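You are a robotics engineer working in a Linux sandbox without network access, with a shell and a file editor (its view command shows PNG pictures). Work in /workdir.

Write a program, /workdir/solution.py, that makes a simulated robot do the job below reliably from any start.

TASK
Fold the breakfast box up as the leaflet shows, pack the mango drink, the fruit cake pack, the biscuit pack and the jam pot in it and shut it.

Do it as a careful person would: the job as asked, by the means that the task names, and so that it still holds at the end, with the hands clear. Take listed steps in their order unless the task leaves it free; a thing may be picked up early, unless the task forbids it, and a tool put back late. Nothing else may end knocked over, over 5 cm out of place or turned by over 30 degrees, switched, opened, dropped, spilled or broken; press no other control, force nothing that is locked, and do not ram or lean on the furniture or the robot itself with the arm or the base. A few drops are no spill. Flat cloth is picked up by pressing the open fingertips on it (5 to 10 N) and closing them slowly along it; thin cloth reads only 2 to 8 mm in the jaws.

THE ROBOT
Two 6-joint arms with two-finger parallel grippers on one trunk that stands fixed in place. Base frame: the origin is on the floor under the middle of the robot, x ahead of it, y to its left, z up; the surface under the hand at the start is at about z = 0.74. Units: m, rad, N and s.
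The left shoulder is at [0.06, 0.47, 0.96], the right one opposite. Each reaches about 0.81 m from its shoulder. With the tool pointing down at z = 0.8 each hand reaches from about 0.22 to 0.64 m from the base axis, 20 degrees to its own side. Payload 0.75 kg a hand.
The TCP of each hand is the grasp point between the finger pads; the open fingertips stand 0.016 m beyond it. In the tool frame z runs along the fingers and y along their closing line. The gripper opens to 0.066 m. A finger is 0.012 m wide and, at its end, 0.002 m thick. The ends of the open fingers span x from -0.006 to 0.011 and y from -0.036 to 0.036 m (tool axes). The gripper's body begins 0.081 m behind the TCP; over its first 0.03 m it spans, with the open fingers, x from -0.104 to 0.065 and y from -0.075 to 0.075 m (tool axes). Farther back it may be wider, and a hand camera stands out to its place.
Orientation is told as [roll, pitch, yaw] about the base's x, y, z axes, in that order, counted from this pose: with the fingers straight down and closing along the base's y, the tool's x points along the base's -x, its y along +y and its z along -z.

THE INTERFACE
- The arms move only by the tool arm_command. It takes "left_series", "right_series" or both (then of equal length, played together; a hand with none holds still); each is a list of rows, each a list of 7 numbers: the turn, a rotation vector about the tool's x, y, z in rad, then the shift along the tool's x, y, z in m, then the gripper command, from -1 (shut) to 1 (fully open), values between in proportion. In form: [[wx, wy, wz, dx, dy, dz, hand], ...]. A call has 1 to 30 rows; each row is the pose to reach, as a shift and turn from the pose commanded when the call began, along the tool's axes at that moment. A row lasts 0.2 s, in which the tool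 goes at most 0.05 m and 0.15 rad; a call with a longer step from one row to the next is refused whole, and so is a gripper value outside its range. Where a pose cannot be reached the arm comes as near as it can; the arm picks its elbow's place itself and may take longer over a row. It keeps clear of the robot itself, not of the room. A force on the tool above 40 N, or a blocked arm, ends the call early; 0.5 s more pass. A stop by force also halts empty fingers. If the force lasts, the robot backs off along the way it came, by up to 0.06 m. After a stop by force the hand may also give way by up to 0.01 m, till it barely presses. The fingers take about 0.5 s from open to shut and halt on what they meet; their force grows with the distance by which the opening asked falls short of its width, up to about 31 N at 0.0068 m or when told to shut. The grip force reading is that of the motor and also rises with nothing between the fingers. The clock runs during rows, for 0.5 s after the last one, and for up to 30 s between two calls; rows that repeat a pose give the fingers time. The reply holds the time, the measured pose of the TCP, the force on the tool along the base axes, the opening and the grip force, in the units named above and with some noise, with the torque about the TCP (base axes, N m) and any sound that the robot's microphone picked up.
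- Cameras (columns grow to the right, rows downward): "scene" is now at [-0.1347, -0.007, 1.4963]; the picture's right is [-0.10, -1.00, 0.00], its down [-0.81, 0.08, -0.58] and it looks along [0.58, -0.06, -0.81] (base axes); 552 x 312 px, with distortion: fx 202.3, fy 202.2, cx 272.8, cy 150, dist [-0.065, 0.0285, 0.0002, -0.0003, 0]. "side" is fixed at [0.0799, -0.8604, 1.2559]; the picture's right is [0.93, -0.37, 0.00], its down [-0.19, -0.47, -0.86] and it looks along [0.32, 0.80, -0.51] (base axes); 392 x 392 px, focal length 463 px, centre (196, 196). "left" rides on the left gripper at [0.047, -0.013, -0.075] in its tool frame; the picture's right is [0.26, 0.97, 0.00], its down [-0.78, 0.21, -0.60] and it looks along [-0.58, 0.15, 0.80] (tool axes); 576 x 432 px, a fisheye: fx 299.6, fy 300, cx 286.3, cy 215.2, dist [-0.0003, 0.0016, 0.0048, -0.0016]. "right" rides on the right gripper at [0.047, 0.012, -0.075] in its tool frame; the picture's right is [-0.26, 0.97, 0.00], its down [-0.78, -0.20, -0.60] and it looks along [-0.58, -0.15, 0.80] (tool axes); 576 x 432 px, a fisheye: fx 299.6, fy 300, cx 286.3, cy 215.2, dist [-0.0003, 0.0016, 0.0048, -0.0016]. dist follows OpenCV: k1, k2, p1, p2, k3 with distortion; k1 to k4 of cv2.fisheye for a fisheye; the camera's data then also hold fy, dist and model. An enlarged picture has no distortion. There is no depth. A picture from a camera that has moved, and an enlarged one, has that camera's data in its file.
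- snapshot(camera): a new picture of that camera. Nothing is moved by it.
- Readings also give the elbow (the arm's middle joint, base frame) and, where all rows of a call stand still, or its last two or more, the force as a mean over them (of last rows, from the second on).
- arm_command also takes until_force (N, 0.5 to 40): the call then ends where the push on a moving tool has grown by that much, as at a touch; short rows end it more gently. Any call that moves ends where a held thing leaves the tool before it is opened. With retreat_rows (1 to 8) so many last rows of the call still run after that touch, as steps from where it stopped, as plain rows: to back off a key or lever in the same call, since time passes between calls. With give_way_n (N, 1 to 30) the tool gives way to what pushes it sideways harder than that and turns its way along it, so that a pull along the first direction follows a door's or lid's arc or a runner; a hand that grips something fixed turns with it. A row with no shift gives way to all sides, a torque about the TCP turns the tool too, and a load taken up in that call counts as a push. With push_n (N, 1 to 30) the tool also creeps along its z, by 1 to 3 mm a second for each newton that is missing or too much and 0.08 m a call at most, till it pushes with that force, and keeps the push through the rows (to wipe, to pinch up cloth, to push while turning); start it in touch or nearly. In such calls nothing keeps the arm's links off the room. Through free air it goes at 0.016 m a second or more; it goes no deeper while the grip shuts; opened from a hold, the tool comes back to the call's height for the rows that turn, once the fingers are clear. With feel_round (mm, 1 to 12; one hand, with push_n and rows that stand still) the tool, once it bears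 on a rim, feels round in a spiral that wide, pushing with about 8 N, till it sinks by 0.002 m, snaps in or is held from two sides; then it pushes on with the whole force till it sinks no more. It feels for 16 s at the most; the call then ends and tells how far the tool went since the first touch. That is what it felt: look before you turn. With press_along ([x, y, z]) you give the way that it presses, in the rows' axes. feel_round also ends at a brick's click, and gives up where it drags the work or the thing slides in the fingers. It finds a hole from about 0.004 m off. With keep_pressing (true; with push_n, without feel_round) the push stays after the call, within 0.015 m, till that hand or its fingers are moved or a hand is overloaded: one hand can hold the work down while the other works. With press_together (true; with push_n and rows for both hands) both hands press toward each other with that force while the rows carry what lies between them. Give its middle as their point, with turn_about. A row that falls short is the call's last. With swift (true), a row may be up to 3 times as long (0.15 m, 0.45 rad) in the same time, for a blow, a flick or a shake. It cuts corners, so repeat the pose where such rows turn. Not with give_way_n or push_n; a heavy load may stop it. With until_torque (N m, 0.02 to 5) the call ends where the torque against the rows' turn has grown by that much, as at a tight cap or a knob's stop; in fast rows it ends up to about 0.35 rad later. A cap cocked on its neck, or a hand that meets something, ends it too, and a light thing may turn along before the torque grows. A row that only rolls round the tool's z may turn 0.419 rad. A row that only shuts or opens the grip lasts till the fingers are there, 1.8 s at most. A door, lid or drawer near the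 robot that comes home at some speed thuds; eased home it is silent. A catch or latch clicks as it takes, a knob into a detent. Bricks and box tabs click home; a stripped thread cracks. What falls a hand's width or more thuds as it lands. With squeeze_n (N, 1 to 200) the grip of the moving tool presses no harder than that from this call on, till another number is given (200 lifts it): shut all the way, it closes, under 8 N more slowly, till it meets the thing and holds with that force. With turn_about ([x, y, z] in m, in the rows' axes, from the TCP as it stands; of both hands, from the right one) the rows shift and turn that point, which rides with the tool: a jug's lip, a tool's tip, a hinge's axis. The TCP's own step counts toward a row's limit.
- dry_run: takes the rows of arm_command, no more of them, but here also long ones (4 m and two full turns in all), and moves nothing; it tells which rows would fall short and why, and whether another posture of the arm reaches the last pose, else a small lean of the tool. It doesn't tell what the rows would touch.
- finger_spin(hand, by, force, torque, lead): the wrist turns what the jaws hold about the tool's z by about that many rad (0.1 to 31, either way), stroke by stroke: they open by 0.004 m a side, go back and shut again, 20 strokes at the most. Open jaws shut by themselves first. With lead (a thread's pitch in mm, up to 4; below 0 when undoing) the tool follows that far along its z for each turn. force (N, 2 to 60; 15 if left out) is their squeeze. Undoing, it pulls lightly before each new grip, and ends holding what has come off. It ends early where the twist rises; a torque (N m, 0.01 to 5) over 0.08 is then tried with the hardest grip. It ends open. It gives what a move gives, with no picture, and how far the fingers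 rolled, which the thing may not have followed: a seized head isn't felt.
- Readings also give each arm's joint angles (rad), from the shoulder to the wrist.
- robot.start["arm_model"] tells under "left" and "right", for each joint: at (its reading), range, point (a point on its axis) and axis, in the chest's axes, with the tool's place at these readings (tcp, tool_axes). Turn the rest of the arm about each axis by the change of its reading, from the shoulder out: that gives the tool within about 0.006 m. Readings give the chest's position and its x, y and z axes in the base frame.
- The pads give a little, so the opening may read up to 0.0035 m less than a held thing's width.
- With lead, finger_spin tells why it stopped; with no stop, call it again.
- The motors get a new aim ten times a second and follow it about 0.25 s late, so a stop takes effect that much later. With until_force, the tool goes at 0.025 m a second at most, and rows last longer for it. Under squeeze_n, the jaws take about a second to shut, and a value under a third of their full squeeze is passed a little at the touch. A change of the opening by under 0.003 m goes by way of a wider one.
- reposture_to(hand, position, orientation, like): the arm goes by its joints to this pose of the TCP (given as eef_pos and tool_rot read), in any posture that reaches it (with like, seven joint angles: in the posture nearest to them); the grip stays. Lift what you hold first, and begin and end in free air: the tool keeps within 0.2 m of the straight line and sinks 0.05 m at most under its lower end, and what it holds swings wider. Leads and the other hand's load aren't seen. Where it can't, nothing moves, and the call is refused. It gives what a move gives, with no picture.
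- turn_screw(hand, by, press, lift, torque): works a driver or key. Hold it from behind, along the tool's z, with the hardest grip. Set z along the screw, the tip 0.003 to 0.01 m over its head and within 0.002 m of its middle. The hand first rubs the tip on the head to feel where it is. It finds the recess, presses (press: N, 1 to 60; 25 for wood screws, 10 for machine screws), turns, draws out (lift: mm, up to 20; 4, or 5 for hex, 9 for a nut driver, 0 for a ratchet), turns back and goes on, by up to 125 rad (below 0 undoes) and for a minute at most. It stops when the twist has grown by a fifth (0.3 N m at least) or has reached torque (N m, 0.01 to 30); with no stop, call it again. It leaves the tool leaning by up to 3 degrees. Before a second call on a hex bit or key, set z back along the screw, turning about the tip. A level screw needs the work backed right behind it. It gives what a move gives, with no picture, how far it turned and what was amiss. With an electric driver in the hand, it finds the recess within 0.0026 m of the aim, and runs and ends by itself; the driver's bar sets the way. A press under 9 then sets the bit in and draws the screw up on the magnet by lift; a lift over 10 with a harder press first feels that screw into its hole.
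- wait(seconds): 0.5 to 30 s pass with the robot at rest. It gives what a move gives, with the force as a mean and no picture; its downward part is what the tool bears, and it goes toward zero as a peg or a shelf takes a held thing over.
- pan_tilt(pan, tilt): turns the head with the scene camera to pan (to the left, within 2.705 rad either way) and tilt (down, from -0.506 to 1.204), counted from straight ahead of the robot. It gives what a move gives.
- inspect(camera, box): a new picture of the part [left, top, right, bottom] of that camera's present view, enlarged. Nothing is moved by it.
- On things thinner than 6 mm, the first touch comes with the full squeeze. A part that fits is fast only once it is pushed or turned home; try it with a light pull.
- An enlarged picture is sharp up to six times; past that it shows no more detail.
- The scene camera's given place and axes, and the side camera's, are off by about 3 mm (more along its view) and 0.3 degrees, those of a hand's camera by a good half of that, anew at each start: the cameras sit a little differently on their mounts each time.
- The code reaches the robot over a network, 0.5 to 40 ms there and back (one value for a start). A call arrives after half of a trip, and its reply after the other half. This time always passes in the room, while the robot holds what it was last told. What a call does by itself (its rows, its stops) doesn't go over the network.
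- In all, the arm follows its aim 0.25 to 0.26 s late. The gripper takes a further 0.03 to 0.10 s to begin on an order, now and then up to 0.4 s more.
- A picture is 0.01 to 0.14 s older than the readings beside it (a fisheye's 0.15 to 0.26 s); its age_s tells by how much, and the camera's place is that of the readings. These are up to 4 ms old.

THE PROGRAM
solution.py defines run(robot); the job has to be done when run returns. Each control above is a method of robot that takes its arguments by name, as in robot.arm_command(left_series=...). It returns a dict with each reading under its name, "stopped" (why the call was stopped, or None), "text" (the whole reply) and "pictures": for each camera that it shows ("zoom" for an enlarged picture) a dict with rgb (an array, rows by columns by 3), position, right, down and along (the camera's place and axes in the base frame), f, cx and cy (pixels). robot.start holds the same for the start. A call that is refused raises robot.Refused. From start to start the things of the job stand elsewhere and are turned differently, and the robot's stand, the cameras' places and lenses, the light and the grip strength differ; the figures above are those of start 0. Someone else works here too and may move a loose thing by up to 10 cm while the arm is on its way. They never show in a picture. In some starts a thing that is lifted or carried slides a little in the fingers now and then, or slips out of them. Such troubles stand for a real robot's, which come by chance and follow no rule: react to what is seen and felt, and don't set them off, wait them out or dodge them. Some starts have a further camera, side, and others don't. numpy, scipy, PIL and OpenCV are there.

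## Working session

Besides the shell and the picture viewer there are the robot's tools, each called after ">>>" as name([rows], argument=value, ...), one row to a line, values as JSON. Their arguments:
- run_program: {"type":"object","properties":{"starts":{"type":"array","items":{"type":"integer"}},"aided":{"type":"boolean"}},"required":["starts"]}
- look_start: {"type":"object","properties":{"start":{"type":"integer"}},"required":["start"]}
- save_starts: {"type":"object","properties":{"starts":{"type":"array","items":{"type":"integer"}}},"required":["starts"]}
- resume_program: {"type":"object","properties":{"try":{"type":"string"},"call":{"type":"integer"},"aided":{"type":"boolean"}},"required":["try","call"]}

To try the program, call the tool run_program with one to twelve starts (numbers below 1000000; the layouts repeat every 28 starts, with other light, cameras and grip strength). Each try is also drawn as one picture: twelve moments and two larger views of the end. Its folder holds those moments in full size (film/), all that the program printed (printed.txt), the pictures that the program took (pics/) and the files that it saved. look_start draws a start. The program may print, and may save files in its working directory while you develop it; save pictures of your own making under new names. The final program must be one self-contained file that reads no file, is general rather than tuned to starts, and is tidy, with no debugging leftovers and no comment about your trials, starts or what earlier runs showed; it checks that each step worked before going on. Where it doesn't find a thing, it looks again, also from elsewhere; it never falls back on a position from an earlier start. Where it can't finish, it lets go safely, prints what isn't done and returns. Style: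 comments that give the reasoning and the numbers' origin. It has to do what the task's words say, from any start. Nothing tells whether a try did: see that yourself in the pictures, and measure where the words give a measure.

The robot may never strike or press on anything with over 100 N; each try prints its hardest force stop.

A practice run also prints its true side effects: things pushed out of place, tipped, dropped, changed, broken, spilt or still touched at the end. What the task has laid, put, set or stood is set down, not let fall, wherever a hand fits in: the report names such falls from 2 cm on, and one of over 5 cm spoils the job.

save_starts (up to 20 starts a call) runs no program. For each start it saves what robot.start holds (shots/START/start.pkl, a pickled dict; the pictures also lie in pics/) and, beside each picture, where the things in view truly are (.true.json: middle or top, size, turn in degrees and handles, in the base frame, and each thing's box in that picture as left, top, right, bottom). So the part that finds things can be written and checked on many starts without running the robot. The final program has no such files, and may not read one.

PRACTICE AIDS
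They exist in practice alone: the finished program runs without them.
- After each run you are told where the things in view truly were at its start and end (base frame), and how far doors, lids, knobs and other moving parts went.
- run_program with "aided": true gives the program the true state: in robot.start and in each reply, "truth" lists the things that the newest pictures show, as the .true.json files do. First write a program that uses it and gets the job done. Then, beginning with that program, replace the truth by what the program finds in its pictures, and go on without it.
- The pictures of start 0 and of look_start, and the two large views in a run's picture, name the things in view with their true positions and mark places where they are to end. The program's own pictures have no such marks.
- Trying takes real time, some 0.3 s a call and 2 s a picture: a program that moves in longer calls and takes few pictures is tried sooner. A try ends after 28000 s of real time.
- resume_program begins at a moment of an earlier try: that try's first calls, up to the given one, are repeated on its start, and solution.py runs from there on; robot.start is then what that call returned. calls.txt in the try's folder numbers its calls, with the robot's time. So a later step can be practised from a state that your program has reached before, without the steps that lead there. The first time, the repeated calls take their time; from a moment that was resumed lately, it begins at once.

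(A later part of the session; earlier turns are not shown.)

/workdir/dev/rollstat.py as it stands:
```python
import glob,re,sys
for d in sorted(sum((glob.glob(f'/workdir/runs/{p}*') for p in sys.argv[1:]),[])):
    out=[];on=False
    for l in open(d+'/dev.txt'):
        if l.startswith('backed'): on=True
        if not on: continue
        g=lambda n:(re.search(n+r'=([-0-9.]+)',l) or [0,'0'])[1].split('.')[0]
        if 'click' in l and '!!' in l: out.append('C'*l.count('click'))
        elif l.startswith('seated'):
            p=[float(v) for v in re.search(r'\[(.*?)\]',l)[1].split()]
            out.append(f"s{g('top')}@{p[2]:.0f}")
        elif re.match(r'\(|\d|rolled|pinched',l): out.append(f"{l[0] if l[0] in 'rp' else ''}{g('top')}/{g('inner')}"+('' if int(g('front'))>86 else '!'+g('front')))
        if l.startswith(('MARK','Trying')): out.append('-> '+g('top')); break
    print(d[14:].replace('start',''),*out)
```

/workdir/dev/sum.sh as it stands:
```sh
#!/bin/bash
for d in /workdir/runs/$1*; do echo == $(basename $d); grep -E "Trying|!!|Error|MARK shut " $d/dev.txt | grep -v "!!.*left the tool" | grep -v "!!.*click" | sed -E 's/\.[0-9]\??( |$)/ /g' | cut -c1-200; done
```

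>>> run_program(starts=[54,36,41,43,49,50,55,29], aided=true)

```text
start 54: the program ran to its end; ended at 649 s after 370 calls; force stops 0; side effects: none; picture: runs/063_start54/film.png
truly, at the start (base frame, m): breakfast box middle [0.428, 0.111, 0.741], turned 169.0 degrees; mango drink middle [0.435, 0.564, 0.756], turned -81.0 degrees; breakfast box inside top [0.427, 0.109, 0.743], turned 169.0 degrees; fruit cake pack middle [0.319, 0.39, 0.756], turned -58.0 degrees; biscuit pack middle [0.525, -0.276, 0.753], turned 40.0 degrees; jam pot middle [0.345, -0.336, 0.757], turned 142.0 degrees; breakfast box right lid wing middle [0.274, -0.096, 0.741], turned to 0.0 degrees (shut 90.0, open 0.0); breakfast box inner wall middle [0.461, 0.283, 0.741], turned to -0.0 degrees (shut 90.0, open 0.0); breakfast box wall top middle [0.455, 0.255, 0.741], turned to -0.0 degrees (shut 90.0, open 0.0); breakfast box right back ear middle [0.286, 0.02, 0.741], turned to 0.0 degrees (shut 90.0, open 0.0); breakfast box lid middle [0.384, -0.114, 0.741], turned to 0.0 degrees (shut 90.0, open 0.0); breakfast box front wall middle [0.45, 0.226, 0.741], turned to -0.0 degrees (shut 90.0, open 0.0); breakfast box right front ear middle [0.33, 0.25, 0.741], turned to -0.0 degrees (shut 90.0, open 0.0); breakfast box back wall middle [0.406, -0.004, 0.741], turned to -0.0 degrees (shut 90.0, open 0.0); breakfast box lid flap middle [0.364, -0.22, 0.741], turned to 0.0 degrees (shut 90.0, open 0.0); breakfast box left front ear middle [0.57, 0.203, 0.741], turned to -0.0 degrees (shut 90.0, open 0.0)
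truly, at the end (base frame, m): breakfast box middle [0.393, 0.024, 0.741], turned -178.0 degrees; mango drink middle [0.433, 0.043, 0.759], turned 92.0 degrees; breakfast box inside top [0.393, 0.022, 0.743], turned -178.0 degrees; fruit cake pack middle [0.353, 0.045, 0.759], turned -89.0 degrees; biscuit pack middle [0.352, -0.028, 0.756], turned -179.0 degrees; jam pot middle [0.434, -0.033, 0.76], turned -82.0 degrees; breakfast box wall top middle [0.39, 0.113, 0.792], turned to 93.6 degrees (shut 90.0, open 0.0); breakfast box front wall middle [0.39, 0.116, 0.767], turned to 89.5 degrees (shut 90.0, open 0.0); breakfast box back wall middle [0.395, -0.068, 0.767], turned to 87.8 degrees (shut 90.0, open 0.0); breakfast box inner wall middle [0.39, 0.109, 0.767], turned to 85.6 degrees (shut 90.0, open 0.0); breakfast box lid flap middle [0.39, 0.104, 0.765], turned to 85.4 degrees (shut 90.0, open 0.0); breakfast box right front ear middle [0.323, 0.111, 0.767], turned to 89.6 degrees (shut 90.0, open 0.0); breakfast box left front ear middle [0.457, 0.114, 0.766], turned to 89.6 degrees (shut 90.0, open 0.0); breakfast box right back ear middle [0.327, -0.066, 0.767], turned to 89.5 degrees (shut 90.0, open 0.0); breakfast box left back ear middle [0.462, -0.063, 0.766], turned to 89.5 degrees (shut 90.0, open 0.0); breakfast box lid middle [0.393, 0.017, 0.789], turned to 94.3 degrees (shut 90.0, open 0.0)
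truly, parts that move: breakfast box right lid wing turns from 90 (shut) to 0 (open) degrees: 0 at the start, 0 to 153.8 on the way, 90 at the end; breakfast box inner wall turns from 90 (shut) to 0 (open) degrees: -0 at the start, -0.2 to 113.4 on the way, 85.6 at the end; breakfast box wall top turns from 90 (shut) to 0 (open) degrees: -0 at the start, -0.5 to 99.7 on the way, 93.6 at the end; breakfast box right back ear turns from 90 (shut) to 0 (open) degrees: 0 at the start, -0.9 to 158.3 on the way, 89.5 at the end; breakfast box lid turns from 90 (shut) to 0 (open) degrees: 0 at the start, -2.8 to 94.3 on the way, 94.3 at the end; breakfast box front wall turns from 90 (shut) to 0 (open) degrees: -0 at the start, -0 to 90.5 on the way, 89.5 at the end; breakfast box right front ear turns from 90 (shut) to 0 (open) degrees: -0 at the start, -0.9 to 153.8 on the way, 89.6 at the end; breakfast box back wall turns from 90 (shut) to 0 (open) degrees: -0 at the start, -2.2 to 90.5 on the way, 87.8 at the end

start 36: the program ran to its end; ended at 637 s after 366 calls; force stops 0; side effects: none; picture: runs/063_start36/film.png
truly, at the start (base frame, m): breakfast box middle [0.403, 0.111, 0.741], turned 169.0 degrees; mango drink middle [0.311, 0.506, 0.756], turned 35.0 degrees; breakfast box inside top [0.403, 0.109, 0.743], turned 169.0 degrees; fruit cake pack middle [0.515, 0.508, 0.756], turned 132.0 degrees; biscuit pack middle [0.317, -0.327, 0.753], turned 112.0 degrees; jam pot middle [0.508, -0.282, 0.757], turned -107.0 degrees; breakfast box lid middle [0.361, -0.114, 0.741], turned to 0.0 degrees (shut 90.0, open 0.0); breakfast box back wall middle [0.382, -0.004, 0.741], turned to -0.0 degrees (shut 90.0, open 0.0); breakfast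 box right front ear middle [0.305, 0.249, 0.741], turned to -0.0 degrees (shut 90.0, open 0.0); breakfast box right lid wing middle [0.25, -0.097, 0.741], turned to 0.0 degrees (shut 90.0, open 0.0); breakfast box inner wall middle [0.436, 0.283, 0.741], turned to -0.0 degrees (shut 90.0, open 0.0); breakfast box wall top middle [0.431, 0.255, 0.741], turned to -0.0 degrees (shut 90.0, open 0.0); breakfast box right back ear middle [0.262, 0.019, 0.741], turned to 0.0 degrees (shut 90.0, open 0.0); breakfast box front wall middle [0.425, 0.226, 0.741], turned to -0.0 degrees (shut 90.0, open 0.0); breakfast box left lid wing middle [0.47, -0.138, 0.741], turned to 0.0 degrees (shut 90.0, open 0.0); breakfast box lid flap middle [0.341, -0.22, 0.741], turned to 0.0 degrees (shut 90.0, open 0.0)
truly, at the end (base frame, m): breakfast box middle [0.395, 0.018, 0.741], turned 180.0 degrees; mango drink middle [0.435, 0.038, 0.759], turned 90.0 degrees; breakfast box inside top [0.395, 0.017, 0.743], turned 180.0 degrees; fruit cake pack middle [0.353, 0.041, 0.759], turned 90.0 degrees; biscuit pack middle [0.359, -0.032, 0.756], turned 180.0 degrees; jam pot middle [0.434, -0.041, 0.76], turned -35.0 degrees; breakfast box wall top middle [0.395, 0.107, 0.792], turned to 94.6 degrees (shut 90.0, open 0.0); breakfast box front wall middle [0.395, 0.11, 0.767], turned to 89.5 degrees (shut 90.0, open 0.0); breakfast box back wall middle [0.394, -0.074, 0.767], turned to 87.6 degrees (shut 90.0, open 0.0); breakfast box inner wall middle [0.395, 0.103, 0.767], turned to 84.5 degrees (shut 90.0, open 0.0); breakfast box lid flap middle [0.395, 0.099, 0.765], turned to 85.2 degrees (shut 90.0, open 0.0); breakfast box left front ear middle [0.462, 0.106, 0.767], turned to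 89.6 degrees (shut 90.0, open 0.0); breakfast box right front ear middle [0.328, 0.107, 0.767], turned to 89.6 degrees (shut 90.0, open 0.0); breakfast box right back ear middle [0.326, -0.07, 0.767], turned to 89.5 degrees (shut 90.0, open 0.0); breakfast box left back ear middle [0.462, -0.07, 0.767], turned to 89.5 degrees (shut 90.0, open 0.0); breakfast box lid middle [0.394, 0.011, 0.789], turned to 94.5 degrees (shut 90.0, open 0.0)
truly, parts that move: breakfast box lid turns from 90 (shut) to 0 (open) degrees: 0 at the start, -2.6 to 94.5 on the way, 94.5 at the end; breakfast box back wall turns from 90 (shut) to 0 (open) degrees: -0 at the start, -2.2 to 90.5 on the way, 87.6 at the end; breakfast box right front ear turns from 90 (shut) to 0 (open) degrees: -0 at the start, -1.2 to 154.2 on the way, 89.6 at the end; breakfast box right lid wing turns from 90 (shut) to 0 (open) degrees: 0 at the start, -0.4 to 153.7 on the way, 89.7 at the end; breakfast box inner wall turns from 90 (shut) to 0 (open) degrees: -0 at the start, -0 to 110.6 on the way, 84.5 at the end; breakfast box wall top turns from 90 (shut) to 0 (open) degrees: -0 at the start, -1.7 to 95 on the way, 94.6 at the end; breakfast box right back ear turns from 90 (shut) to 0 (open) degrees: 0 at the start, -1.2 to 157.9 on the way, 89.5 at the end; breakfast box front wall turns from 90 (shut) to 0 (open) degrees: -0 at the start, -0 to 90.6 on the way, 89.5 at the end

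start 41: the program ran to its end; ended at 680 s after 386 calls; force stops 0; side effects: none; picture: runs/063_start41/film.png
truly, at the start (base frame, m): breakfast box middle [0.454, 0.052, 0.741], turned -168.0 degrees; mango drink middle [0.384, 0.368, 0.756], turned -100.0 degrees; breakfast box inside top [0.455, 0.05, 0.743], turned -168.0 degrees; fruit cake pack middle [0.558, 0.322, 0.756], turned -133.0 degrees; biscuit pack middle [0.292, -0.347, 0.753], turned -40.0 degrees; jam pot middle [0.395, -0.351, 0.757], turned -149.0 degrees; breakfast box front wall middle [0.431, 0.167, 0.741], turned to -0.0 degrees (shut 90.0, open 0.0); breakfast box wall top middle [0.425, 0.195, 0.741], turned to -0.0 degrees (shut 90.0, open 0.0); breakfast box inner wall middle [0.419, 0.223, 0.741], turned to -0.0 degrees (shut 90.0, open 0.0); breakfast box right front ear middle [0.311, 0.143, 0.741], turned to -0.0 degrees (shut 90.0, open 0.0); breakfast box right side middle [0.335, 0.027, 0.741], turned to 0.0 degrees (shut 90.0, open 0.0); breakfast box left front ear middle [0.55, 0.191, 0.741], turned to -0.0 degrees (shut 90.0, open 0.0); breakfast box left side middle [0.574, 0.076, 0.741], turned to 0.0 degrees (shut 90.0, open 0.0); breakfast box right back ear middle [0.358, -0.087, 0.741], turned to 0.0 degrees (shut 90.0, open 0.0); breakfast box back wall middle [0.478, -0.063, 0.741], turned to -0.0 degrees (shut 90.0, open 0.0); breakfast box right lid wing middle [0.391, -0.198, 0.741], turned to 0.0 degrees (shut 90.0, open 0.0)
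truly, at the end (base frame, m): breakfast box middle [0.396, 0.013, 0.741], turned 180.0 degrees; mango drink middle [0.435, 0.034, 0.759], turned 90.0 degrees; breakfast box inside top [0.396, 0.011, 0.743], turned 180.0 degrees; fruit cake pack middle [0.355, 0.033, 0.759], turned 89.0 degrees; biscuit pack middle [0.354, -0.039, 0.756], turned -1.0 degrees; jam pot middle [0.436, -0.049, 0.76], turned -178.0 degrees; breakfast box wall top middle [0.396, 0.102, 0.792], turned to 94.2 degrees (shut 90.0, open 0.0); breakfast box front wall middle [0.396, 0.105, 0.767], turned to 89.5 degrees (shut 90.0, open 0.0); breakfast box back wall middle [0.396, -0.079, 0.767], turned to 87.6 degrees (shut 90.0, open 0.0); breakfast box inner wall middle [0.396, 0.098, 0.767], turned to 85.0 degrees (shut 90.0, open 0.0); breakfast box lid flap middle [0.396, 0.093, 0.765], turned to 85.2 degrees (shut 90.0, open 0.0); breakfast box left front ear middle [0.463, 0.101, 0.767], turned to 89.6 degrees (shut 90.0, open 0.0); breakfast box right front ear middle [0.329, 0.102, 0.767], turned to 89.6 degrees (shut 90.0, open 0.0); breakfast box right back ear middle [0.328, -0.075, 0.767], turned to 89.5 degrees (shut 90.0, open 0.0); breakfast box left back ear middle [0.464, -0.075, 0.767], turned to 89.5 degrees (shut 90.0, open 0.0); breakfast box lid middle [0.396, 0.006, 0.789], turned to 94.5 degrees (shut 90.0, open 0.0)
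truly, parts that move: breakfast box front wall turns from 90 (shut) to 0 (open) degrees: -0 at the start, -0.1 to 90.5 on the way, 89.5 at the end; breakfast box wall top turns from 90 (shut) to 0 (open) degrees: -0 at the start, -0.7 to 97.8 on the way, 94.2 at the end; breakfast box inner wall turns from 90 (shut) to 0 (open) degrees: -0 at the start, -0 to 111.1 on the way, 85 at the end; breakfast box right front ear turns from 90 (shut) to 0 (open) degrees: -0 at the start, -1.5 to 154.9 on the way, 89.6 at the end; breakfast box right side turns from 90 (shut) to 0 (open) degrees: 0 at the start, 0 to 135.1 on the way, 89.7 at the end; breakfast box left front ear turns from 90 (shut) to 0 (open) degrees: -0 at the start, -0.9 to 147.1 on the way, 89.6 at the end; breakfast box left side turns from 90 (shut) to 0 (open) degrees: 0 at the start, 0 to 134.6 on the way, 90.9 at the end; breakfast box right back ear turns from 90 (shut) to 0 (open) degrees: 0 at the start, -1.5 to 160 on the way, 89.5 at the end

start 43: the program ran to its end; ended at 613 s after 355 calls; force stops 0; side effects: none; picture: runs/063_start43/film.png
truly, at the start (base frame, m): breakfast box middle [0.315, 0.034, 0.741], turned -159.0 degrees; mango drink middle [0.241, 0.41, 0.756], turned 175.0 degrees; breakfast box inside top [0.315, 0.032, 0.743], turned -159.0 degrees; fruit cake pack middle [0.473, 0.421, 0.756], turned -8.0 degrees; biscuit pack middle [0.294, -0.471, 0.753], turned 100.0 degrees; jam pot middle [0.318, -0.35, 0.757], turned -151.0 degrees; breakfast box left front ear middle [0.387, 0.187, 0.741], turned to -0.0 degrees (shut 90.0, open 0.0); breakfast box back wall middle [0.356, -0.076, 0.741], turned to -0.0 degrees (shut 90.0, open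 0.0); breakfast box front wall middle [0.273, 0.144, 0.741], turned to -0.0 degrees (shut 90.0, open 0.0); breakfast box wall top middle [0.263, 0.171, 0.741], turned to -0.0 degrees (shut 90.0, open 0.0); breakfast box inner wall middle [0.252, 0.197, 0.741], turned to -0.0 degrees (shut 90.0, open 0.0); breakfast box left side middle [0.429, 0.077, 0.741], turned to 0.0 degrees (shut 90.0, open 0.0); breakfast box lid middle [0.396, -0.18, 0.741], turned to 0.0 degrees (shut 90.0, open 0.0); breakfast box right back ear middle [0.242, -0.119, 0.741], turned to 0.0 degrees (shut 90.0, open 0.0); breakfast box right lid wing middle [0.293, -0.223, 0.741], turned to 0.0 degrees (shut 90.0, open 0.0); breakfast box left back ear middle [0.47, -0.032, 0.741], turned to 0.0 degrees (shut 90.0, open 0.0)
truly, at the end (base frame, m): breakfast box middle [0.393, 0.026, 0.741], turned -179.0 degrees; mango drink middle [0.434, 0.05, 0.759], turned -89.0 degrees; breakfast box inside top [0.393, 0.025, 0.743], turned -179.0 degrees; fruit cake pack middle [0.354, 0.046, 0.759], turned -89.0 degrees; biscuit pack middle [0.354, -0.027, 0.756], turned 180.0 degrees; jam pot middle [0.434, -0.033, 0.76], turned 136.0 degrees; breakfast box wall top middle [0.391, 0.115, 0.792], turned to 93.5 degrees (shut 90.0, open 0.0); breakfast box front wall middle [0.391, 0.118, 0.767], turned to 89.5 degrees (shut 90.0, open 0.0); breakfast box back wall middle [0.395, -0.066, 0.767], turned to 87.7 degrees (shut 90.0, open 0.0); breakfast box inner wall middle [0.391, 0.111, 0.767], turned to 85.7 degrees (shut 90.0, open 0.0); breakfast box lid flap middle [0.391, 0.106, 0.765], turned to 85.2 degrees (shut 90.0, open 0.0); breakfast box left front ear middle [0.458, 0.116, 0.767],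 turned to 89.6 degrees (shut 90.0, open 0.0); breakfast box right back ear middle [0.327, -0.063, 0.767], turned to 89.4 degrees (shut 90.0, open 0.0); breakfast box left back ear middle [0.463, -0.061, 0.767], turned to 89.5 degrees (shut 90.0, open 0.0); breakfast box lid middle [0.393, 0.019, 0.789], turned to 94.5 degrees (shut 90.0, open 0.0); breakfast box right lid wing middle [0.301, 0.02, 0.769], turned to 89.0 degrees (shut 90.0, open 0.0)
truly, parts that move: breakfast box left front ear turns from 90 (shut) to 0 (open) degrees: -0 at the start, -1.1 to 147.6 on the way, 89.6 at the end; breakfast box back wall turns from 90 (shut) to 0 (open) degrees: -0 at the start, -2.2 to 90.5 on the way, 87.7 at the end; breakfast box front wall turns from 90 (shut) to 0 (open) degrees: -0 at the start, -0 to 90.6 on the way, 89.5 at the end; breakfast box wall top turns from 90 (shut) to 0 (open) degrees: -0 at the start, -0.2 to 96.7 on the way, 93.5 at the end; breakfast box inner wall turns from 90 (shut) to 0 (open) degrees: -0 at the start, -0 to 113 on the way, 85.7 at the end; breakfast box left side turns from 90 (shut) to 0 (open) degrees: 0 at the start, 0 to 134.7 on the way, 89.8 at the end; breakfast box lid turns from 90 (shut) to 0 (open) degrees: 0 at the start, -2.8 to 94.5 on the way, 94.5 at the end; breakfast box right back ear turns from 90 (shut) to 0 (open) degrees: 0 at the start, -2.1 to 160.3 on the way, 89.4 at the end

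start 49: the program ran to its end; ended at 665 s after 375 calls; force stops 0; side effects: none; picture: runs/063_start49/film.png
truly, at the start (base frame, m): breakfast box middle [0.359, 0.076, 0.741], turned 156.0 degrees; mango drink middle [0.538, 0.295, 0.756], turned -150.0 degrees; breakfast box inside top [0.358, 0.075, 0.743], turned 156.0 degrees; fruit cake pack middle [0.257, 0.447, 0.756], turned -75.0 degrees; biscuit pack middle [0.248, -0.396, 0.753], turned 84.0 degrees; jam pot middle [0.44, -0.406, 0.757], turned 129.0 degrees; breakfast box front wall middle [0.406, 0.184, 0.741], turned to -0.0 degrees (shut 90.0, open 0.0); breakfast box wall top middle [0.418, 0.21, 0.741], turned to -0.0 degrees (shut 90.0, open 0.0); breakfast box left lid wing middle [0.367, -0.182, 0.741], turned to 0.0 degrees (shut 90.0, open 0.0); breakfast box right front ear middle [0.295, 0.233, 0.741], turned to -0.0 degrees (shut 90.0, open 0.0); breakfast box inner wall middle [0.429, 0.236, 0.741], turned to -0.0 degrees (shut 90.0, open 0.0); breakfast box right side middle [0.247, 0.126, 0.741], turned to 0.0 degrees (shut 90.0, open 0.0); breakfast box left back ear middle [0.423, -0.08, 0.741], turned to 0.0 degrees (shut 90.0, open 0.0); breakfast box lid middle [0.266, -0.133, 0.741], turned to 0.0 degrees (shut 90.0, open 0.0); breakfast box left front ear middle [0.518, 0.135, 0.741], turned to -0.0 degrees (shut 90.0, open 0.0); breakfast box lid flap middle [0.223, -0.232, 0.741], turned to 0.0 degrees (shut 90.0, open 0.0)
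truly, at the end (base frame, m): breakfast box middle [0.391, 0.023, 0.741], turned -178.0 degrees; mango drink middle [0.428, 0.051, 0.759], turned 93.0 degrees; breakfast box inside top [0.391, 0.021, 0.743], turned -178.0 degrees; fruit cake pack middle [0.349, 0.049, 0.759], turned 92.0 degrees; biscuit pack middle [0.357, -0.029, 0.756], turned 2.0 degrees; jam pot middle [0.436, -0.032, 0.76], turned -87.0 degrees; breakfast box wall top middle [0.387, 0.112, 0.792], turned to 93.2 degrees (shut 90.0, open 0.0); breakfast box back wall middle [0.395, -0.069, 0.767], turned to 87.6 degrees (shut 90.0, open 0.0); breakfast box front wall middle [0.387, 0.115, 0.767], turned to 89.5 degrees (shut 90.0, open 0.0); breakfast box inner wall middle [0.387, 0.108, 0.767], turned to 86.0 degrees (shut 90.0, open 0.0); breakfast box lid flap middle [0.387, 0.103, 0.765], turned to 85.2 degrees (shut 90.0, open 0.0); breakfast box right back ear middle [0.326, -0.068, 0.767], turned to 89.4 degrees (shut 90.0, open 0.0); breakfast box right front ear middle [0.319, 0.109, 0.767], turned to 89.6 degrees (shut 90.0, open 0.0); breakfast box left back ear middle [0.462, -0.062, 0.767], turned to 89.5 degrees (shut 90.0, open 0.0); breakfast box left front ear middle [0.454, 0.114, 0.767], turned to 89.6 degrees (shut 90.0, open 0.0); breakfast box lid middle [0.391, 0.016, 0.789], turned to 94.5 degrees (shut 90.0, open 0.0)
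truly, parts that move: breakfast box front wall turns from 90 (shut) to 0 (open) degrees: -0 at the start, -0 to 90.6 on the way, 89.5 at the end; breakfast box wall top turns from 90 (shut) to 0 (open) degrees: -0 at the start, -0.2 to 96.1 on the way, 93.2 at the end; breakfast box left lid wing turns from 90 (shut) to 0 (open) degrees: 0 at the start, -0.1 to 152.7 on the way, 89.3 at the end; breakfast box right front ear turns from 90 (shut) to 0 (open) degrees: -0 at the start, -1 to 153.6 on the way, 89.6 at the end; breakfast box inner wall turns from 90 (shut) to 0 (open) degrees: -0 at the start, -0 to 111.8 on the way, 86 at the end; breakfast box right side turns from 90 (shut) to 0 (open) degrees: 0 at the start, 0 to 134.8 on the way, 89.6 at the end; breakfast box left back ear turns from 90 (shut) to 0 (open) degrees: 0 at the start, -0.7 to 155.2 on the way, 89.5 at the end; breakfast box lid turns from 90 (shut) to 0 (open) degrees: 0 at the start, -2.9 to 94.5 on the way, 94.5 at the end

start 50: the program ran to its end; ended at 676 s after 399 calls; force stops 0; side effects: none; picture: runs/063_start50/film.png
truly, at the start (base frame, m): breakfast box middle [0.475, 0.011, 0.741], turned -165.0 degrees; mango drink middle [0.427, 0.418, 0.756], turned 159.0 degrees; breakfast box inside top [0.475, 0.009, 0.743], turned -165.0 degrees; fruit cake pack middle [0.603, 0.287, 0.756], turned -10.0 degrees; biscuit pack middle [0.396, -0.352, 0.753], turned 174.0 degrees; jam pot middle [0.537, -0.379, 0.757], turned -176.0 degrees; breakfast box right back ear middle [0.386, -0.133, 0.741], turned to 0.0 degrees (shut 90.0, open 0.0); breakfast box right side middle [0.356, -0.02, 0.741], turned to 0.0 degrees (shut 90.0, open 0.0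); breakfast box right lid wing middle [0.424, -0.242, 0.741], turned to 0.0 degrees (shut 90.0, open 0.0); breakfast box back wall middle [0.504, -0.103, 0.741], turned to -0.0 degrees (shut 90.0, open 0.0); breakfast box right front ear middle [0.327, 0.094, 0.741], turned to -0.0 degrees (shut 90.0, open 0.0); breakfast box inner wall middle [0.431, 0.18, 0.741], turned to 0.0 degrees (shut 90.0, open 0.0); breakfast box wall top middle [0.438, 0.152, 0.741], turned to -0.0 degrees (shut 90.0, open 0.0); breakfast box lid middle [0.532, -0.211, 0.741], turned to 0.0 degrees (shut 90.0, open 0.0); breakfast box front wall middle [0.445, 0.124, 0.741], turned to -0.0 degrees (shut 90.0, open 0.0); breakfast box lid flap middle [0.559, -0.315, 0.741], turned to 0.0 degrees (shut 90.0, open 0.0)
truly, at the end (base frame, m): breakfast box middle [0.394, 0.024, 0.741], turned -179.0 degrees; mango drink middle [0.433, 0.05, 0.759], turned -88.0 degrees; breakfast box inside top [0.394, 0.022, 0.743], turned -179.0 degrees; fruit cake pack middle [0.355, 0.051, 0.759], turned 91.0 degrees; biscuit pack middle [0.358, -0.03, 0.756], turned -179.0 degrees; jam pot middle [0.436, -0.039, 0.76], turned -167.0 degrees; breakfast box wall top middle [0.392, 0.112, 0.792], turned to 92.6 degrees (shut 90.0, open 0.0); breakfast box front wall middle [0.392, 0.116, 0.767], turned to 89.5 degrees (shut 90.0, open 0.0); breakfast box back wall middle [0.397, -0.069, 0.767], turned to 87.6 degrees (shut 90.0, open 0.0); breakfast box inner wall middle [0.392, 0.108, 0.767], turned to 86.6 degrees (shut 90.0, open 0.0); breakfast box lid flap middle [0.392, 0.104, 0.766], turned to 85.6 degrees (shut 90.0, open 0.0); breakfast box right front ear middle [0.325, 0.11, 0.767], turned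 to 89.6 degrees (shut 90.0, open 0.0); breakfast box left front ear middle [0.46, 0.114, 0.767], turned to 89.6 degrees (shut 90.0, open 0.0); breakfast box left back ear middle [0.465, -0.063, 0.767], turned to 89.4 degrees (shut 90.0, open 0.0); breakfast box right back ear middle [0.329, -0.067, 0.767], turned to 89.4 degrees (shut 90.0, open 0.0); breakfast box lid middle [0.395, 0.017, 0.79], turned to 94.2 degrees (shut 90.0, open 0.0)
truly, parts that move: breakfast box right back ear turns from 90 (shut) to 0 (open) degrees: 0 at the start, -1.8 to 158.2 on the way, 89.4 at the end; breakfast box right side turns from 90 (shut) to 0 (open) degrees: 0 at the start, 0 to 135.3 on the way, 89.6 at the end; breakfast box right lid wing turns from 90 (shut) to 0 (open) degrees: 0 at the start, 0 to 152.7 on the way, 89.4 at the end; breakfast box back wall turns from 90 (shut) to 0 (open) degrees: -0 at the start, -2.2 to 90.5 on the way, 87.6 at the end; breakfast box right front ear turns from 90 (shut) to 0 (open) degrees: -0 at the start, -1.8 to 154.1 on the way, 89.6 at the end; breakfast box inner wall turns from 90 (shut) to 0 (open) degrees: 0 at the start, -0.1 to 112.2 on the way, 86.6 at the end; breakfast box wall top turns from 90 (shut) to 0 (open) degrees: -0 at the start, -0.2 to 93.8 on the way, 92.6 at the end; breakfast box lid turns from 90 (shut) to 0 (open) degrees: 0 at the start, -2.8 to 94.2 on the way, 94.2 at the end

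start 55: the program ran to its end; ended at 634 s after 357 calls; force stops 0; side effects: none; picture: runs/063_start55/film.png
truly, at the start (base frame, m): breakfast box middle [0.423, 0.114, 0.741], turned -15.0 degrees; mango drink middle [0.241, 0.302, 0.756], turned -38.0 degrees; breakfast box inside top [0.424, 0.115, 0.743], turned -15.0 degrees; fruit cake pack middle [0.302, 0.43, 0.756], turned 65.0 degrees; biscuit pack middle [0.273, -0.449, 0.753], turned -131.0 degrees; jam pot middle [0.45, -0.437, 0.757], turned 170.0 degrees; breakfast box back wall middle [0.455, 0.227, 0.741], turned to -0.0 degrees (shut 90.0, open 0.0); breakfast box left back ear middle [0.337, 0.259, 0.741], turned to 0.0 degrees (shut 90.0, open 0.0); breakfast box left side middle [0.306, 0.146, 0.741], turned to 0.0 degrees (shut 90.0, open 0.0); breakfast box lid middle [0.484, 0.335, 0.741], turned to 0.0 degrees (shut 90.0, open 0.0); breakfast box left lid wing middle [0.377, 0.368, 0.741], turned to 0.0 degrees (shut 90.0, open 0.0); breakfast box right back ear middle [0.572, 0.194, 0.741], turned to 0.0 degrees (shut 90.0, open 0.0); breakfast box right side middle [0.541, 0.081, 0.741], turned to 0.0 degrees (shut 90.0, open 0.0); breakfast box right lid wing middle [0.593, 0.308, 0.741], turned to 0.0 degrees (shut 90.0, open 0.0); breakfast box front wall middle [0.392, 0.001, 0.741], turned to -0.0 degrees (shut 90.0, open 0.0); breakfast box left front ear middle [0.274, 0.033, 0.741], turned to -0.0 degrees (shut 90.0, open 0.0)
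truly, at the end (base frame, m): breakfast box middle [0.394, -0.035, 0.741], turned 1.0 degrees; mango drink middle [0.433, 0.005, 0.759], turned 91.0 degrees; breakfast box inside top [0.394, -0.034, 0.743], turned 1.0 degrees; fruit cake pack middle [0.355, 0.001, 0.759], turned -88.0 degrees; biscuit pack middle [0.358, -0.076, 0.756], turned -179.0 degrees; jam pot middle [0.434, -0.081, 0.76], turned 44.0 degrees; breakfast box wall top middle [0.396, -0.124, 0.792], turned to 90.5 degrees (shut 90.0, open 0.0); breakfast box front wall middle [0.396, -0.127, 0.767], turned to 89.4 degrees (shut 90.0, open 0.0); breakfast box back wall middle [0.392, 0.057, 0.767], turned to 87.6 degrees (shut 90.0, open 0.0); breakfast box inner wall middle [0.396, -0.12, 0.767], turned to 88.7 degrees (shut 90.0, open 0.0); breakfast box lid flap middle [0.396, -0.116, 0.767], turned to 86.0 degrees (shut 90.0, open 0.0); breakfast box left front ear middle [0.328, -0.125, 0.767], turned to 89.6 degrees (shut 90.0, open 0.0); breakfast box right front ear middle [0.463, -0.122, 0.767], turned to 89.6 degrees (shut 90.0, open 0.0); breakfast box left back ear middle [0.324, 0.052, 0.767], turned to 89.5 degrees (shut 90.0, open 0.0); breakfast box right back ear middle [0.46, 0.055, 0.767], turned to 89.5 degrees (shut 90.0, open 0.0); breakfast box lid middle [0.394, -0.028, 0.79], turned to 93.7 degrees (shut 90.0, open 0.0)
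truly, parts that move: breakfast box back wall turns from 90 (shut) to 0 (open) degrees: -0 at the start, -2.2 to 90.5 on the way, 87.6 at the end; breakfast box left back ear turns from 90 (shut) to 0 (open) degrees: 0 at the start, -0.5 to 158.1 on the way, 89.5 at the end; breakfast box left side turns from 90 (shut) to 0 (open) degrees: 0 at the start, 0 to 132.9 on the way, 89.3 at the end; breakfast box lid turns from 90 (shut) to 0 (open) degrees: 0 at the start, -2.7 to 93.7 on the way, 93.7 at the end; breakfast box left lid wing turns from 90 (shut) to 0 (open) degrees: 0 at the start, 0 to 152.4 on the way, 89.2 at the end; breakfast box right back ear turns from 90 (shut) to 0 (open) degrees: 0 at the start, -0.7 to 155.6 on the way, 89.5 at the end; breakfast box right side turns from 90 (shut) to 0 (open) degrees: 0 at the start, 0 to 134.5 on the way, 89.3 at the end; breakfast box right lid wing turns from 90 (shut) to 0 (open) degrees: 0 at the start, -0.2 to 151.8 on the way, 88.9 at the end

start 29: the program ran to its end; ended at 648 s after 379 calls; force stops 0; side effects: none; picture: runs/063_start29/film.png
truly, at the start (base frame, m): breakfast box middle [0.453, 0.088, 0.741], turned 153.0 degrees; mango drink middle [0.408, 0.4, 0.756], turned 78.0 degrees; breakfast box inside top [0.452, 0.086, 0.743], turned 153.0 degrees; fruit cake pack middle [0.591, 0.446, 0.756], turned -105.0 degrees; biscuit pack middle [0.472, -0.266, 0.753], turned -144.0 degrees; jam pot middle [0.45, -0.42, 0.757], turned -70.0 degrees; breakfast box right front ear middle [0.399, 0.248, 0.741], turned to -0.0 degrees (shut 90.0, open 0.0); breakfast box front wall middle [0.507, 0.192, 0.741], turned to -0.0 degrees (shut 90.0, open 0.0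); breakfast box wall top middle [0.52, 0.218, 0.741], turned to -0.0 degrees (shut 90.0, open 0.0); breakfast box lid middle [0.348, -0.116, 0.741], turned to -0.0 degrees (shut 90.0, open 0.0); breakfast box inner wall middle [0.534, 0.243, 0.741], turned to -0.0 degrees (shut 90.0, open 0.0); breakfast box right side middle [0.345, 0.144, 0.741], turned to 0.0 degrees (shut 90.0, open 0.0); breakfast box right lid wing middle [0.247, -0.067, 0.741], turned to 0.0 degrees (shut 90.0, open 0.0); breakfast box lid flap middle [0.298, -0.211, 0.741], turned to 0.0 degrees (shut 90.0, open 0.0); breakfast box back wall middle [0.399, -0.016, 0.741], turned to -0.0 degrees (shut 90.0, open 0.0); breakfast box left lid wing middle [0.446, -0.17, 0.741], turned to 0.0 degrees (shut 90.0, open 0.0)
truly, at the end (base frame, m): breakfast box middle [0.389, 0.026, 0.741], turned -179.0 degrees; mango drink middle [0.427, 0.049, 0.759], turned -89.0 degrees; breakfast box inside top [0.389, 0.024, 0.743], turned -179.0 degrees; fruit cake pack middle [0.35, 0.049, 0.759], turned -90.0 degrees; biscuit pack middle [0.347, -0.026, 0.756], turned 1.0 degrees; jam pot middle [0.429, -0.036, 0.76], turned -107.0 degrees; breakfast box wall top middle [0.387, 0.115, 0.792], turned to 94.5 degrees (shut 90.0, open 0.0); breakfast box front wall middle [0.387, 0.118, 0.767], turned to 89.5 degrees (shut 90.0, open 0.0); breakfast box back wall middle [0.39, -0.067, 0.767], turned to 87.6 degrees (shut 90.0, open 0.0); breakfast box inner wall middle [0.387, 0.111, 0.767], turned to 84.7 degrees (shut 90.0, open 0.0); breakfast box lid flap middle [0.387, 0.106, 0.766], turned to 85.6 degrees (shut 90.0, open 0.0); breakfast box right front ear middle [0.32, 0.113, 0.767], turned to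 89.6 degrees (shut 90.0, open 0.0); breakfast box left front ear middle [0.454, 0.116, 0.767], turned to 89.6 degrees (shut 90.0, open 0.0); breakfast box right back ear middle [0.322, -0.064, 0.767], turned to 89.5 degrees (shut 90.0, open 0.0); breakfast box left back ear middle [0.458, -0.061, 0.767], turned to 89.5 degrees (shut 90.0, open 0.0); breakfast box lid middle [0.389, 0.019, 0.79], turned to 94.1 degrees (shut 90.0, open 0.0)
truly, parts that move: breakfast box right front ear turns from 90 (shut) to 0 (open) degrees: -0 at the start, -1.6 to 148.5 on the way, 89.6 at the end; breakfast box front wall turns from 90 (shut) to 0 (open) degrees: -0 at the start, -0.1 to 90.5 on the way, 89.5 at the end; breakfast box wall top turns from 90 (shut) to 0 (open) degrees: -0 at the start, -0.2 to 96.6 on the way, 94.5 at the end; breakfast box lid turns from 90 (shut) to 0 (open) degrees: -0 at the start, -2.7 to 94.1 on the way, 94.1 at the end; breakfast box inner wall turns from 90 (shut) to 0 (open) degrees: -0 at the start, -0 to 111.4 on the way, 84.7 at the end; breakfast box right side turns from 90 (shut) to 0 (open) degrees: 0 at the start, 0 to 135.2 on the way, 89.8 at the end; breakfast box right lid wing turns from 90 (shut) to 0 (open) degrees: 0 at the start, 0 to 153 on the way, 89.5 at the end; breakfast box lid flap turns from 90 (shut) to 0 (open) degrees: 0 at the start, -25.5 to 108.3 on the way, 85.6 at the end
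```

```bash
cd /workdir && dev/sum.sh 063 | head -50; python3 dev/rollstat.py 063
```

```text
== 063_start29
MARK shut 379 647 front=89 top=94 inner=84 back=87 lid=94 flap=85 sideR=89 sideL=90 earBR=89 earBL=89 earFR=89 earFL=89 wingR=89 wingL=89 err[4 1 0.3]
== 063_start36
MARK shut 366 636 front=89 top=94 inner=84 back=87 lid=94 flap=85 sideR=89 sideL=91 earBR=89 earBL=89 earFR=89 earFL=89 wingR=89 wingL=89 err[-3.   7  0.9]
== 063_start41
MARK shut 386 679 front=89 top=94 inner=85 back=87 lid=94 flap=85 sideR=89 sideL=90 earBR=89 earBL=89 earFR=89 earFL=89 wingR=89 wingL=89 err[-3  3  0.4]
== 063_start43
MARK shut 355 612 front=89 top=93 inner=85 back=87 lid=94 flap=85 sideR=89 sideL=89 earBR=89 earBL=89 earFR=89 earFL=89 wingR=89 wingL=88 err[-0  0 -0. ]
== 063_start49
MARK shut 375 664 front=89 top=93 inner=86 back=87 lid=94 flap=85 sideR=89 sideL=90 earBR=89 earBL=89 earFR=89 earFL=89 wingR=89 wingL=89 err[-1 -1 -0.1]
== 063_start50
Trying again: stopped in row 3 (right hand): the held thing left the tool.
MARK shut 399 675 front=89 top=92 inner=86 back=87 lid=94 flap=85 sideR=89 sideL=89 earBR=89 earBL=89 earFR=89 earFL=89 wingR=89 wingL=89 err[-2 -5 -0.5]
== 063_start54
MARK shut 370 648 front=89 top=93 inner=85 back=87 lid=94 flap=85 sideR=89 sideL=91 earBR=89 earBL=89 earFR=89 earFL=89 wingR=90 wingL=89 err[ 0 -2 -0.3]
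== 063_start55
MARK shut 357 632 front=89 top=90 inner=88 back=87 lid=93 flap=86 sideR=89 sideL=89 earBR=89 earBL=89 earFR=89 earFL=89 wingR=88 wingL=89 err[1 2 1. ]
063_29 69/23 66/12 71/52 r96/60 p69/110 -> 69
063_36 69/25 68/14 71/52 r89/70 p72/96 -> 72
063_41 69/25 67/13 71/52 r97/59 p69/110 -> 69
063_43 69/26 68/16 71/51 r96/60 p69/111 -> 69
063_49 70/24 65/11 80/45 r96/61 p69/110 -> 69
063_50 69/25 67/15 71/50 80/62 r91/68 p69/110 -> 69
063_54 69/25 69/16 73/49 r98/58 p69/110 -> 69
063_55 69/25 68/14 72/55 r91/67 p69/110 -> 69
```

```bash
cd /workdir && sed -i "s/if l.startswith(('MARK','Trying')):/if l.startswith(('MARK seat','Trying')):/" dev/rollstat.py && python3 dev/rollstat.py 063 | sed 's/.* p/p/' ; for r in 063_start50 058_start20 058_start23; do echo == $r; grep -B3 -A5 "Trying again: \(stopped in row [0-9]* (.*): the held\|.*slipped\)" runs/$r/dev.txt | sed 's/  */ /g' | cut -c1-75 | head -10; done; grep -l "Trying again: \(stopped in row [0-9]* (.*): the held\|.*slipped\)" runs/*/dev.txt | tr '\n' ' '; cat src/c_sight.py
```

```text
p69/110 CC s79@16 -> 91
p72/96 CC s80@14 -> 95
p69/110 CC s80@15 -> 94
p69/111 s77@16 CC s80@18 -> 94
p69/110 s75@16 CC s81@9 -> 94
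p69/110 s77@15 CC s80@19 -> 92
p69/110 CC s79@17 -> 93
p69/110 s68@17 CC s79@21 -> 89
== 063_start50
 see biscu 2.5 [ 400. -431. -0.] err [-10. -5.] -1 tilt 0
gripped 312 539.3 r [ -9.5 450.7 5.2] F [0. 0. 6.] 44.5 front=89.5 top=93.8
 !! 313 row 3 (right hand): the held thing left the tool 
Trying again: stopped in row 3 (right hand): the held thing left the tool.
 located (186, 0.015)
 see biscu 3.1 [ 399. -429. 179.] err [-9. -3.] -2 tilt 0
 plan (9.6, 'right', (66.0, 0, 10, 0), (0, 10))
 see biscu 2.9 [ 399. -430. -0.] err [-9. -4.] -1 tilt 0
 see biscu 2.5 [ 398. -430. 180.] err [-10. -4.] -1 tilt 0
== 058_start20
 see mango 2.7 [400. 400. 180.] err [-1. -1.] 0 tilt 0
gripped 320 560.0 l [ -8.7 -382.1 5.1] F [-3. -1. 6.] 45.8 front=89.6 top=7
 !! 321 row 3 (left hand): the held thing left the tool 
Trying again: stopped in row 3 (left hand): the held thing left the tool.
 located (237, 0.021)
 see mango 3.4 [399. 400. 1.] err [-1. -1.] 1 tilt 0
 plan (5.4, 'left', (66.0, 180, 0, 0), (0, 0))
 see mango 2.9 [398. 400. 180.] err [-2. -1.] 0 tilt 0
 see mango 2.8 [399. 400. 180.] err [-1. -1.] 0 tilt 0
== 058_start23
 see mango 3.2 [518. 371. 180.] err [-10. 0.] 1 tilt 0
gripped 311 547.7 l [-122.5 -355.1 4.9] F [ 0. -0. 6.] 45.6 front=89.6 top=
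 !! 313 row 14 (left hand): the held thing left the tool 
Trying again: stopped in row 14 (left hand): the held thing left the tool.
 located (213, 0.027)
 see mango 3.0 [503. 327. 34.] err [-10. -2.] 1 tilt 0
 plan (4.8, 'left', (66.0, 180, 0, 0), (0, 0))
 see mango 3.6 [503. 329. 33.] err [-10. -0.] 0 tilt 0
 see mango 3.4 [504. 329. 33.] err [-9. 0.] 0 tilt 0
runs/055_start14/dev.txt runs/055_start6/dev.txt runs/058_start20/dev.txt runs/058_start23/dev.txt runs/063_start50/dev.txt 

def ramp(x, zero, one):
    return np.clip((x - zero) / (one - zero), 0, 1)


def sample(image, uv):
    uv = np.asarray(uv, np.float32)
    return cv2.remap(image, uv[..., 0], uv[..., 1], cv2.INTER_LINEAR)


def silhouette(outlines, shape):
    mask = np.zeros(shape, np.uint8)
    for uv in outlines:
        cv2.fillPoly(mask, [np.round(np.clip(uv, -3000, 3000) * 16).astype(np.int32)], 1, shift=4)
    return mask


def table_grid(x0, x1, y0, y1, pitch, z=TABLE):
    x, y = np.meshgrid(np.arange(x0, x1, pitch), np.arange(y0, y1, pitch))
    return np.stack([x, y, np.full_like(x, z)], -1)


class View:
    def __init__(self, picture, mount, arm=None):
        self.picture, self.mount, self.arm = picture, mount, arm
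        self.play = np.zeros(6)
        self.told = (np.array(picture['position']),
                     np.column_stack([picture['right'], picture['down'], picture['along']]))
        if arm:
            self.q = arm.q.copy()
            p, R = arm.fk(self.q)
            self.told = R.T @ (self.told[0] - p), R.T @ self.told[1]
        rgb = cv2.GaussianBlur(np.asarray(picture['rgb'], np.float32), (0, 0), 0.8)
        self.shape = rgb.shape[:2]
        seen = sample(rgb, self.project(table_grid(0.25, 0.61, -0.55, 0.55, 0.006))).reshape(-1, 3)
        seen = seen[seen.min(1) > 0]
        if len(seen) < 50:
            seen = rgb.reshape(-1, 3)
        white = np.median(seen[seen[:, 2] >= 0.85 * np.percentile(seen[:, 2], 95)], 0)
        self.rgb = r, g, b = np.moveaxis((rgb + 2) / (white + 2), -1, 0)
        self.red, self.yellow = np.log(r / g), np.log(g / b)
        warm = self.red + self.yellow
        self.tint = r - b
        self.card = (ramp(warm, 0.2, 0.35) * ramp(warm, 1.1, 0.9) * ramp(self.red, 0.45, 0.35)
                     * ramp(self.yellow, 0.08, 0.16) * ramp(r, 0.2, 0.3))
        self.table = ramp(np.hypot(self.red, self.yellow), 0.22, 0.12) * ramp(g, 0.42, 0.55)

    def pose(self):
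        p, R = self.told
        if self.arm:
            p0, R0 = self.arm.fk(self.q + self.arm.offset)
            p, R = p0 + R0 @ p, R0 @ R
        error = self.mount + self.play
        return p + R @ error[:3], R @ rotmat(error[3:])

    def project(self, points):
        p, R = self.pose()
        x, y, z = np.moveaxis((points - p) @ R, -1, 0)
        pic = self.picture
        if pic.get('model') == 'fisheye':
            r = np.hypot(x, y) + 1e-12
            t = np.minimum(np.arctan2(r, z), 1.5)
            scale = t * np.polyval([*pic['dist'][::-1], 1], t * t) / r
            a, b = x * scale, y * scale
        else:
            a, b = x / np.maximum(z, 1e-3), y / np.maximum(z, 1e-3)
            if pic.get('model') == 'radial':
                k1, k2, p1, p2, k3 = pic['dist']
                r2 = a * a + b * b
                scale = np.polyval([k3, k2, k1, 1], r2)
                a, b = (a * scale + 2 * p1 * a * b + p2 * (r2 + 2 * a * a),
                        b * scale + p1 * (r2 + 2 * b * b) + 2 * p2 * a * b)
        return np.stack([pic['cx'] + pic['f'] * a, pic['cy'] + pic.get('fy', pic['f']) * b], -1)

    def shadow(self, points, z=TABLE):
        """Where the lines of sight through these points meet a level plane."""
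        eye = self.pose()[0]
        return (eye + (points - eye) * ((z - eye[2]) / (points[..., 2:] - eye[2])))[..., :2]

    def outline(self, box, **angles):
        return silhouette([self.project(rim) for rim in box.rims(**angles)], self.shape)

    def bare(self, box):
        """The share of the box's silhouette that shows table, not counting what the arms hide."""
        inside = self.outline(box) > 0
        return (self.table[inside].sum() + 1) / ((self.table + self.card)[inside].sum() + 1)

    def doubt(self, box, angles):
        """The pixels that the box would cover only with these other angles: those that show card, and all."""
        only = self.outline(box, **angles) > cv2.dilate(self.outline(box), np.ones((9, 9), np.uint8))
        return np.array([self.card[only].sum(), only.sum()])

    def edges(self, box, reach):
        """Pairs points of the box's silhouette with the nearest change from card to table."""
        outlines = [self.project(rim) for rim in box.rims()]
        mask = silhouette(outlines, self.shape).astype(np.float32)
        along = np.concatenate([np.roll(uv, -1, 0) - np.roll(uv, 1, 0) for uv in outlines])
        twin = np.concatenate([outlines[k ^ 1] for k in range(len(outlines))])
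        plain = np.concatenate([np.tile(flags, 2) for _, flags in RIMS.values()])
        uv = np.concatenate(outlines)
        normal = along[:, ::-1] * [1, -1] / (np.linalg.norm(along, axis=1, keepdims=True) + 1e-9)
        cover = sample(mask, uv[:, None] + normal[:, None] * np.array([-5, -2.5, 2.5, 5])[:, None]) @ [1, 1, -1, -1]
        normal *= np.sign(cover)[:, None]
        inside = (uv > 6).all(1) & (uv < np.array(self.shape[::-1]) - 7).all(1)
        index = np.flatnonzero(plain & inside & (abs(cover) > 1.7) & (((uv - twin) * normal).sum(1) >= 0))
        if not len(index):
            return index, uv[index], normal[index]
        steps = np.arange(-reach - 5, reach + 6)
        line = uv[index, None] + normal[index, None] * steps[:, None]
        card, table, tint = (sample(image, line) for image in (self.card, self.table, self.tint))
        n = 2 * reach + 1
        score = sum(card[:, k:k + n] for k in range(5)) * sum(table[:, k:k + n] for k in range(6, 11)) / 25
        best = np.argmax(score * (1 - 0.3 * abs(steps[5:-5]) / reach), 1)
        near = np.take_along_axis(tint, best[:, None] + np.arange(11), 1)
        on, off = near[:, :2].mean(1), near[:, -2:].mean(1)
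        share = np.clip((near[:, 2:-2] - off[:, None]) / np.maximum(on - off, 0.02)[:, None], 0, 1)
        found = uv[index] + normal[index] * (best - reach + share.sum(1) - 3.5)[:, None]
        good = score[np.arange(len(best)), best] > 0.5
        return index[good], found[good], normal[index][good]


def fit(box, views, unknowns, reaches):
    """unknowns: (container, key, spread) - each is changed in place, held near its value by its spread."""
    spread = np.array([s for _, _, s in unknowns])
    moved = np.zeros(len(unknowns))
    for reach in reaches:
        pairs = [view.edges(box, reach) for view in views]

        def misfit():
            points = np.concatenate(box.rims())
            return np.concatenate([((view.project(points[index]) - found) * normal).sum(1)
                                   for view, (index, found, normal) in zip(views, pairs)])

        r = misfit()
        if len(r) < 12:
            return 0, np.inf
        J = []
        for holder, key, s in unknowns:
            holder[key] += s * 1e-3
            J.append((misfit() - r) / 1e-3)
            holder[key] -= s * 1e-3
        J, step = np.array(J).T, np.zeros(len(unknowns))
        for _ in range(5):
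            weight = 0.2 / (1 + ((r + J @ step) / (0.15 * reach)) ** 2)
            step = np.linalg.solve(J.T @ (J * weight[:, None]) + np.eye(len(step)), -J.T @ (weight * r) - moved)
        moved += step
        for (holder, key, _), change in zip(unknowns, step * spread):
            holder[key] += change
    left = abs(r + J @ step)
    return int((left < 1.5).sum()), float(np.median(left))


def search_box(box, view, yaws):
    """Slides the box's silhouette over the whole table for the place with most card and least table in it."""
    pitch, half = 0.005, 0.55
    grid = table_grid(0.2 - half, 0.65 + half, -0.35 - half, 0.35 + half, pitch)
    evidence = sample(view.card - view.table, view.project(grid))
    evidence[(grid[..., 0] < 0.15) | (grid[..., 0] > 0.8)] = 0
    size, best = int(2 * half / pitch), (-np.inf, None)
    for yaw in yaws:
        box.pose[2] = yaw
        shape = silhouette([(view.shadow(rim) - box.pose[:2] + half) / pitch for rim in box.rims()], (size, size))
        _, score, _, (i, j) = cv2.minMaxLoc(cv2.matchTemplate(evidence, shape.astype(np.float32), cv2.TM_CCORR))
        best = max(best, (score / shape.sum(), (*(grid[j, i, :2] + half), yaw)))
    box.pose[:] = best[1]
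    return best[0]
```

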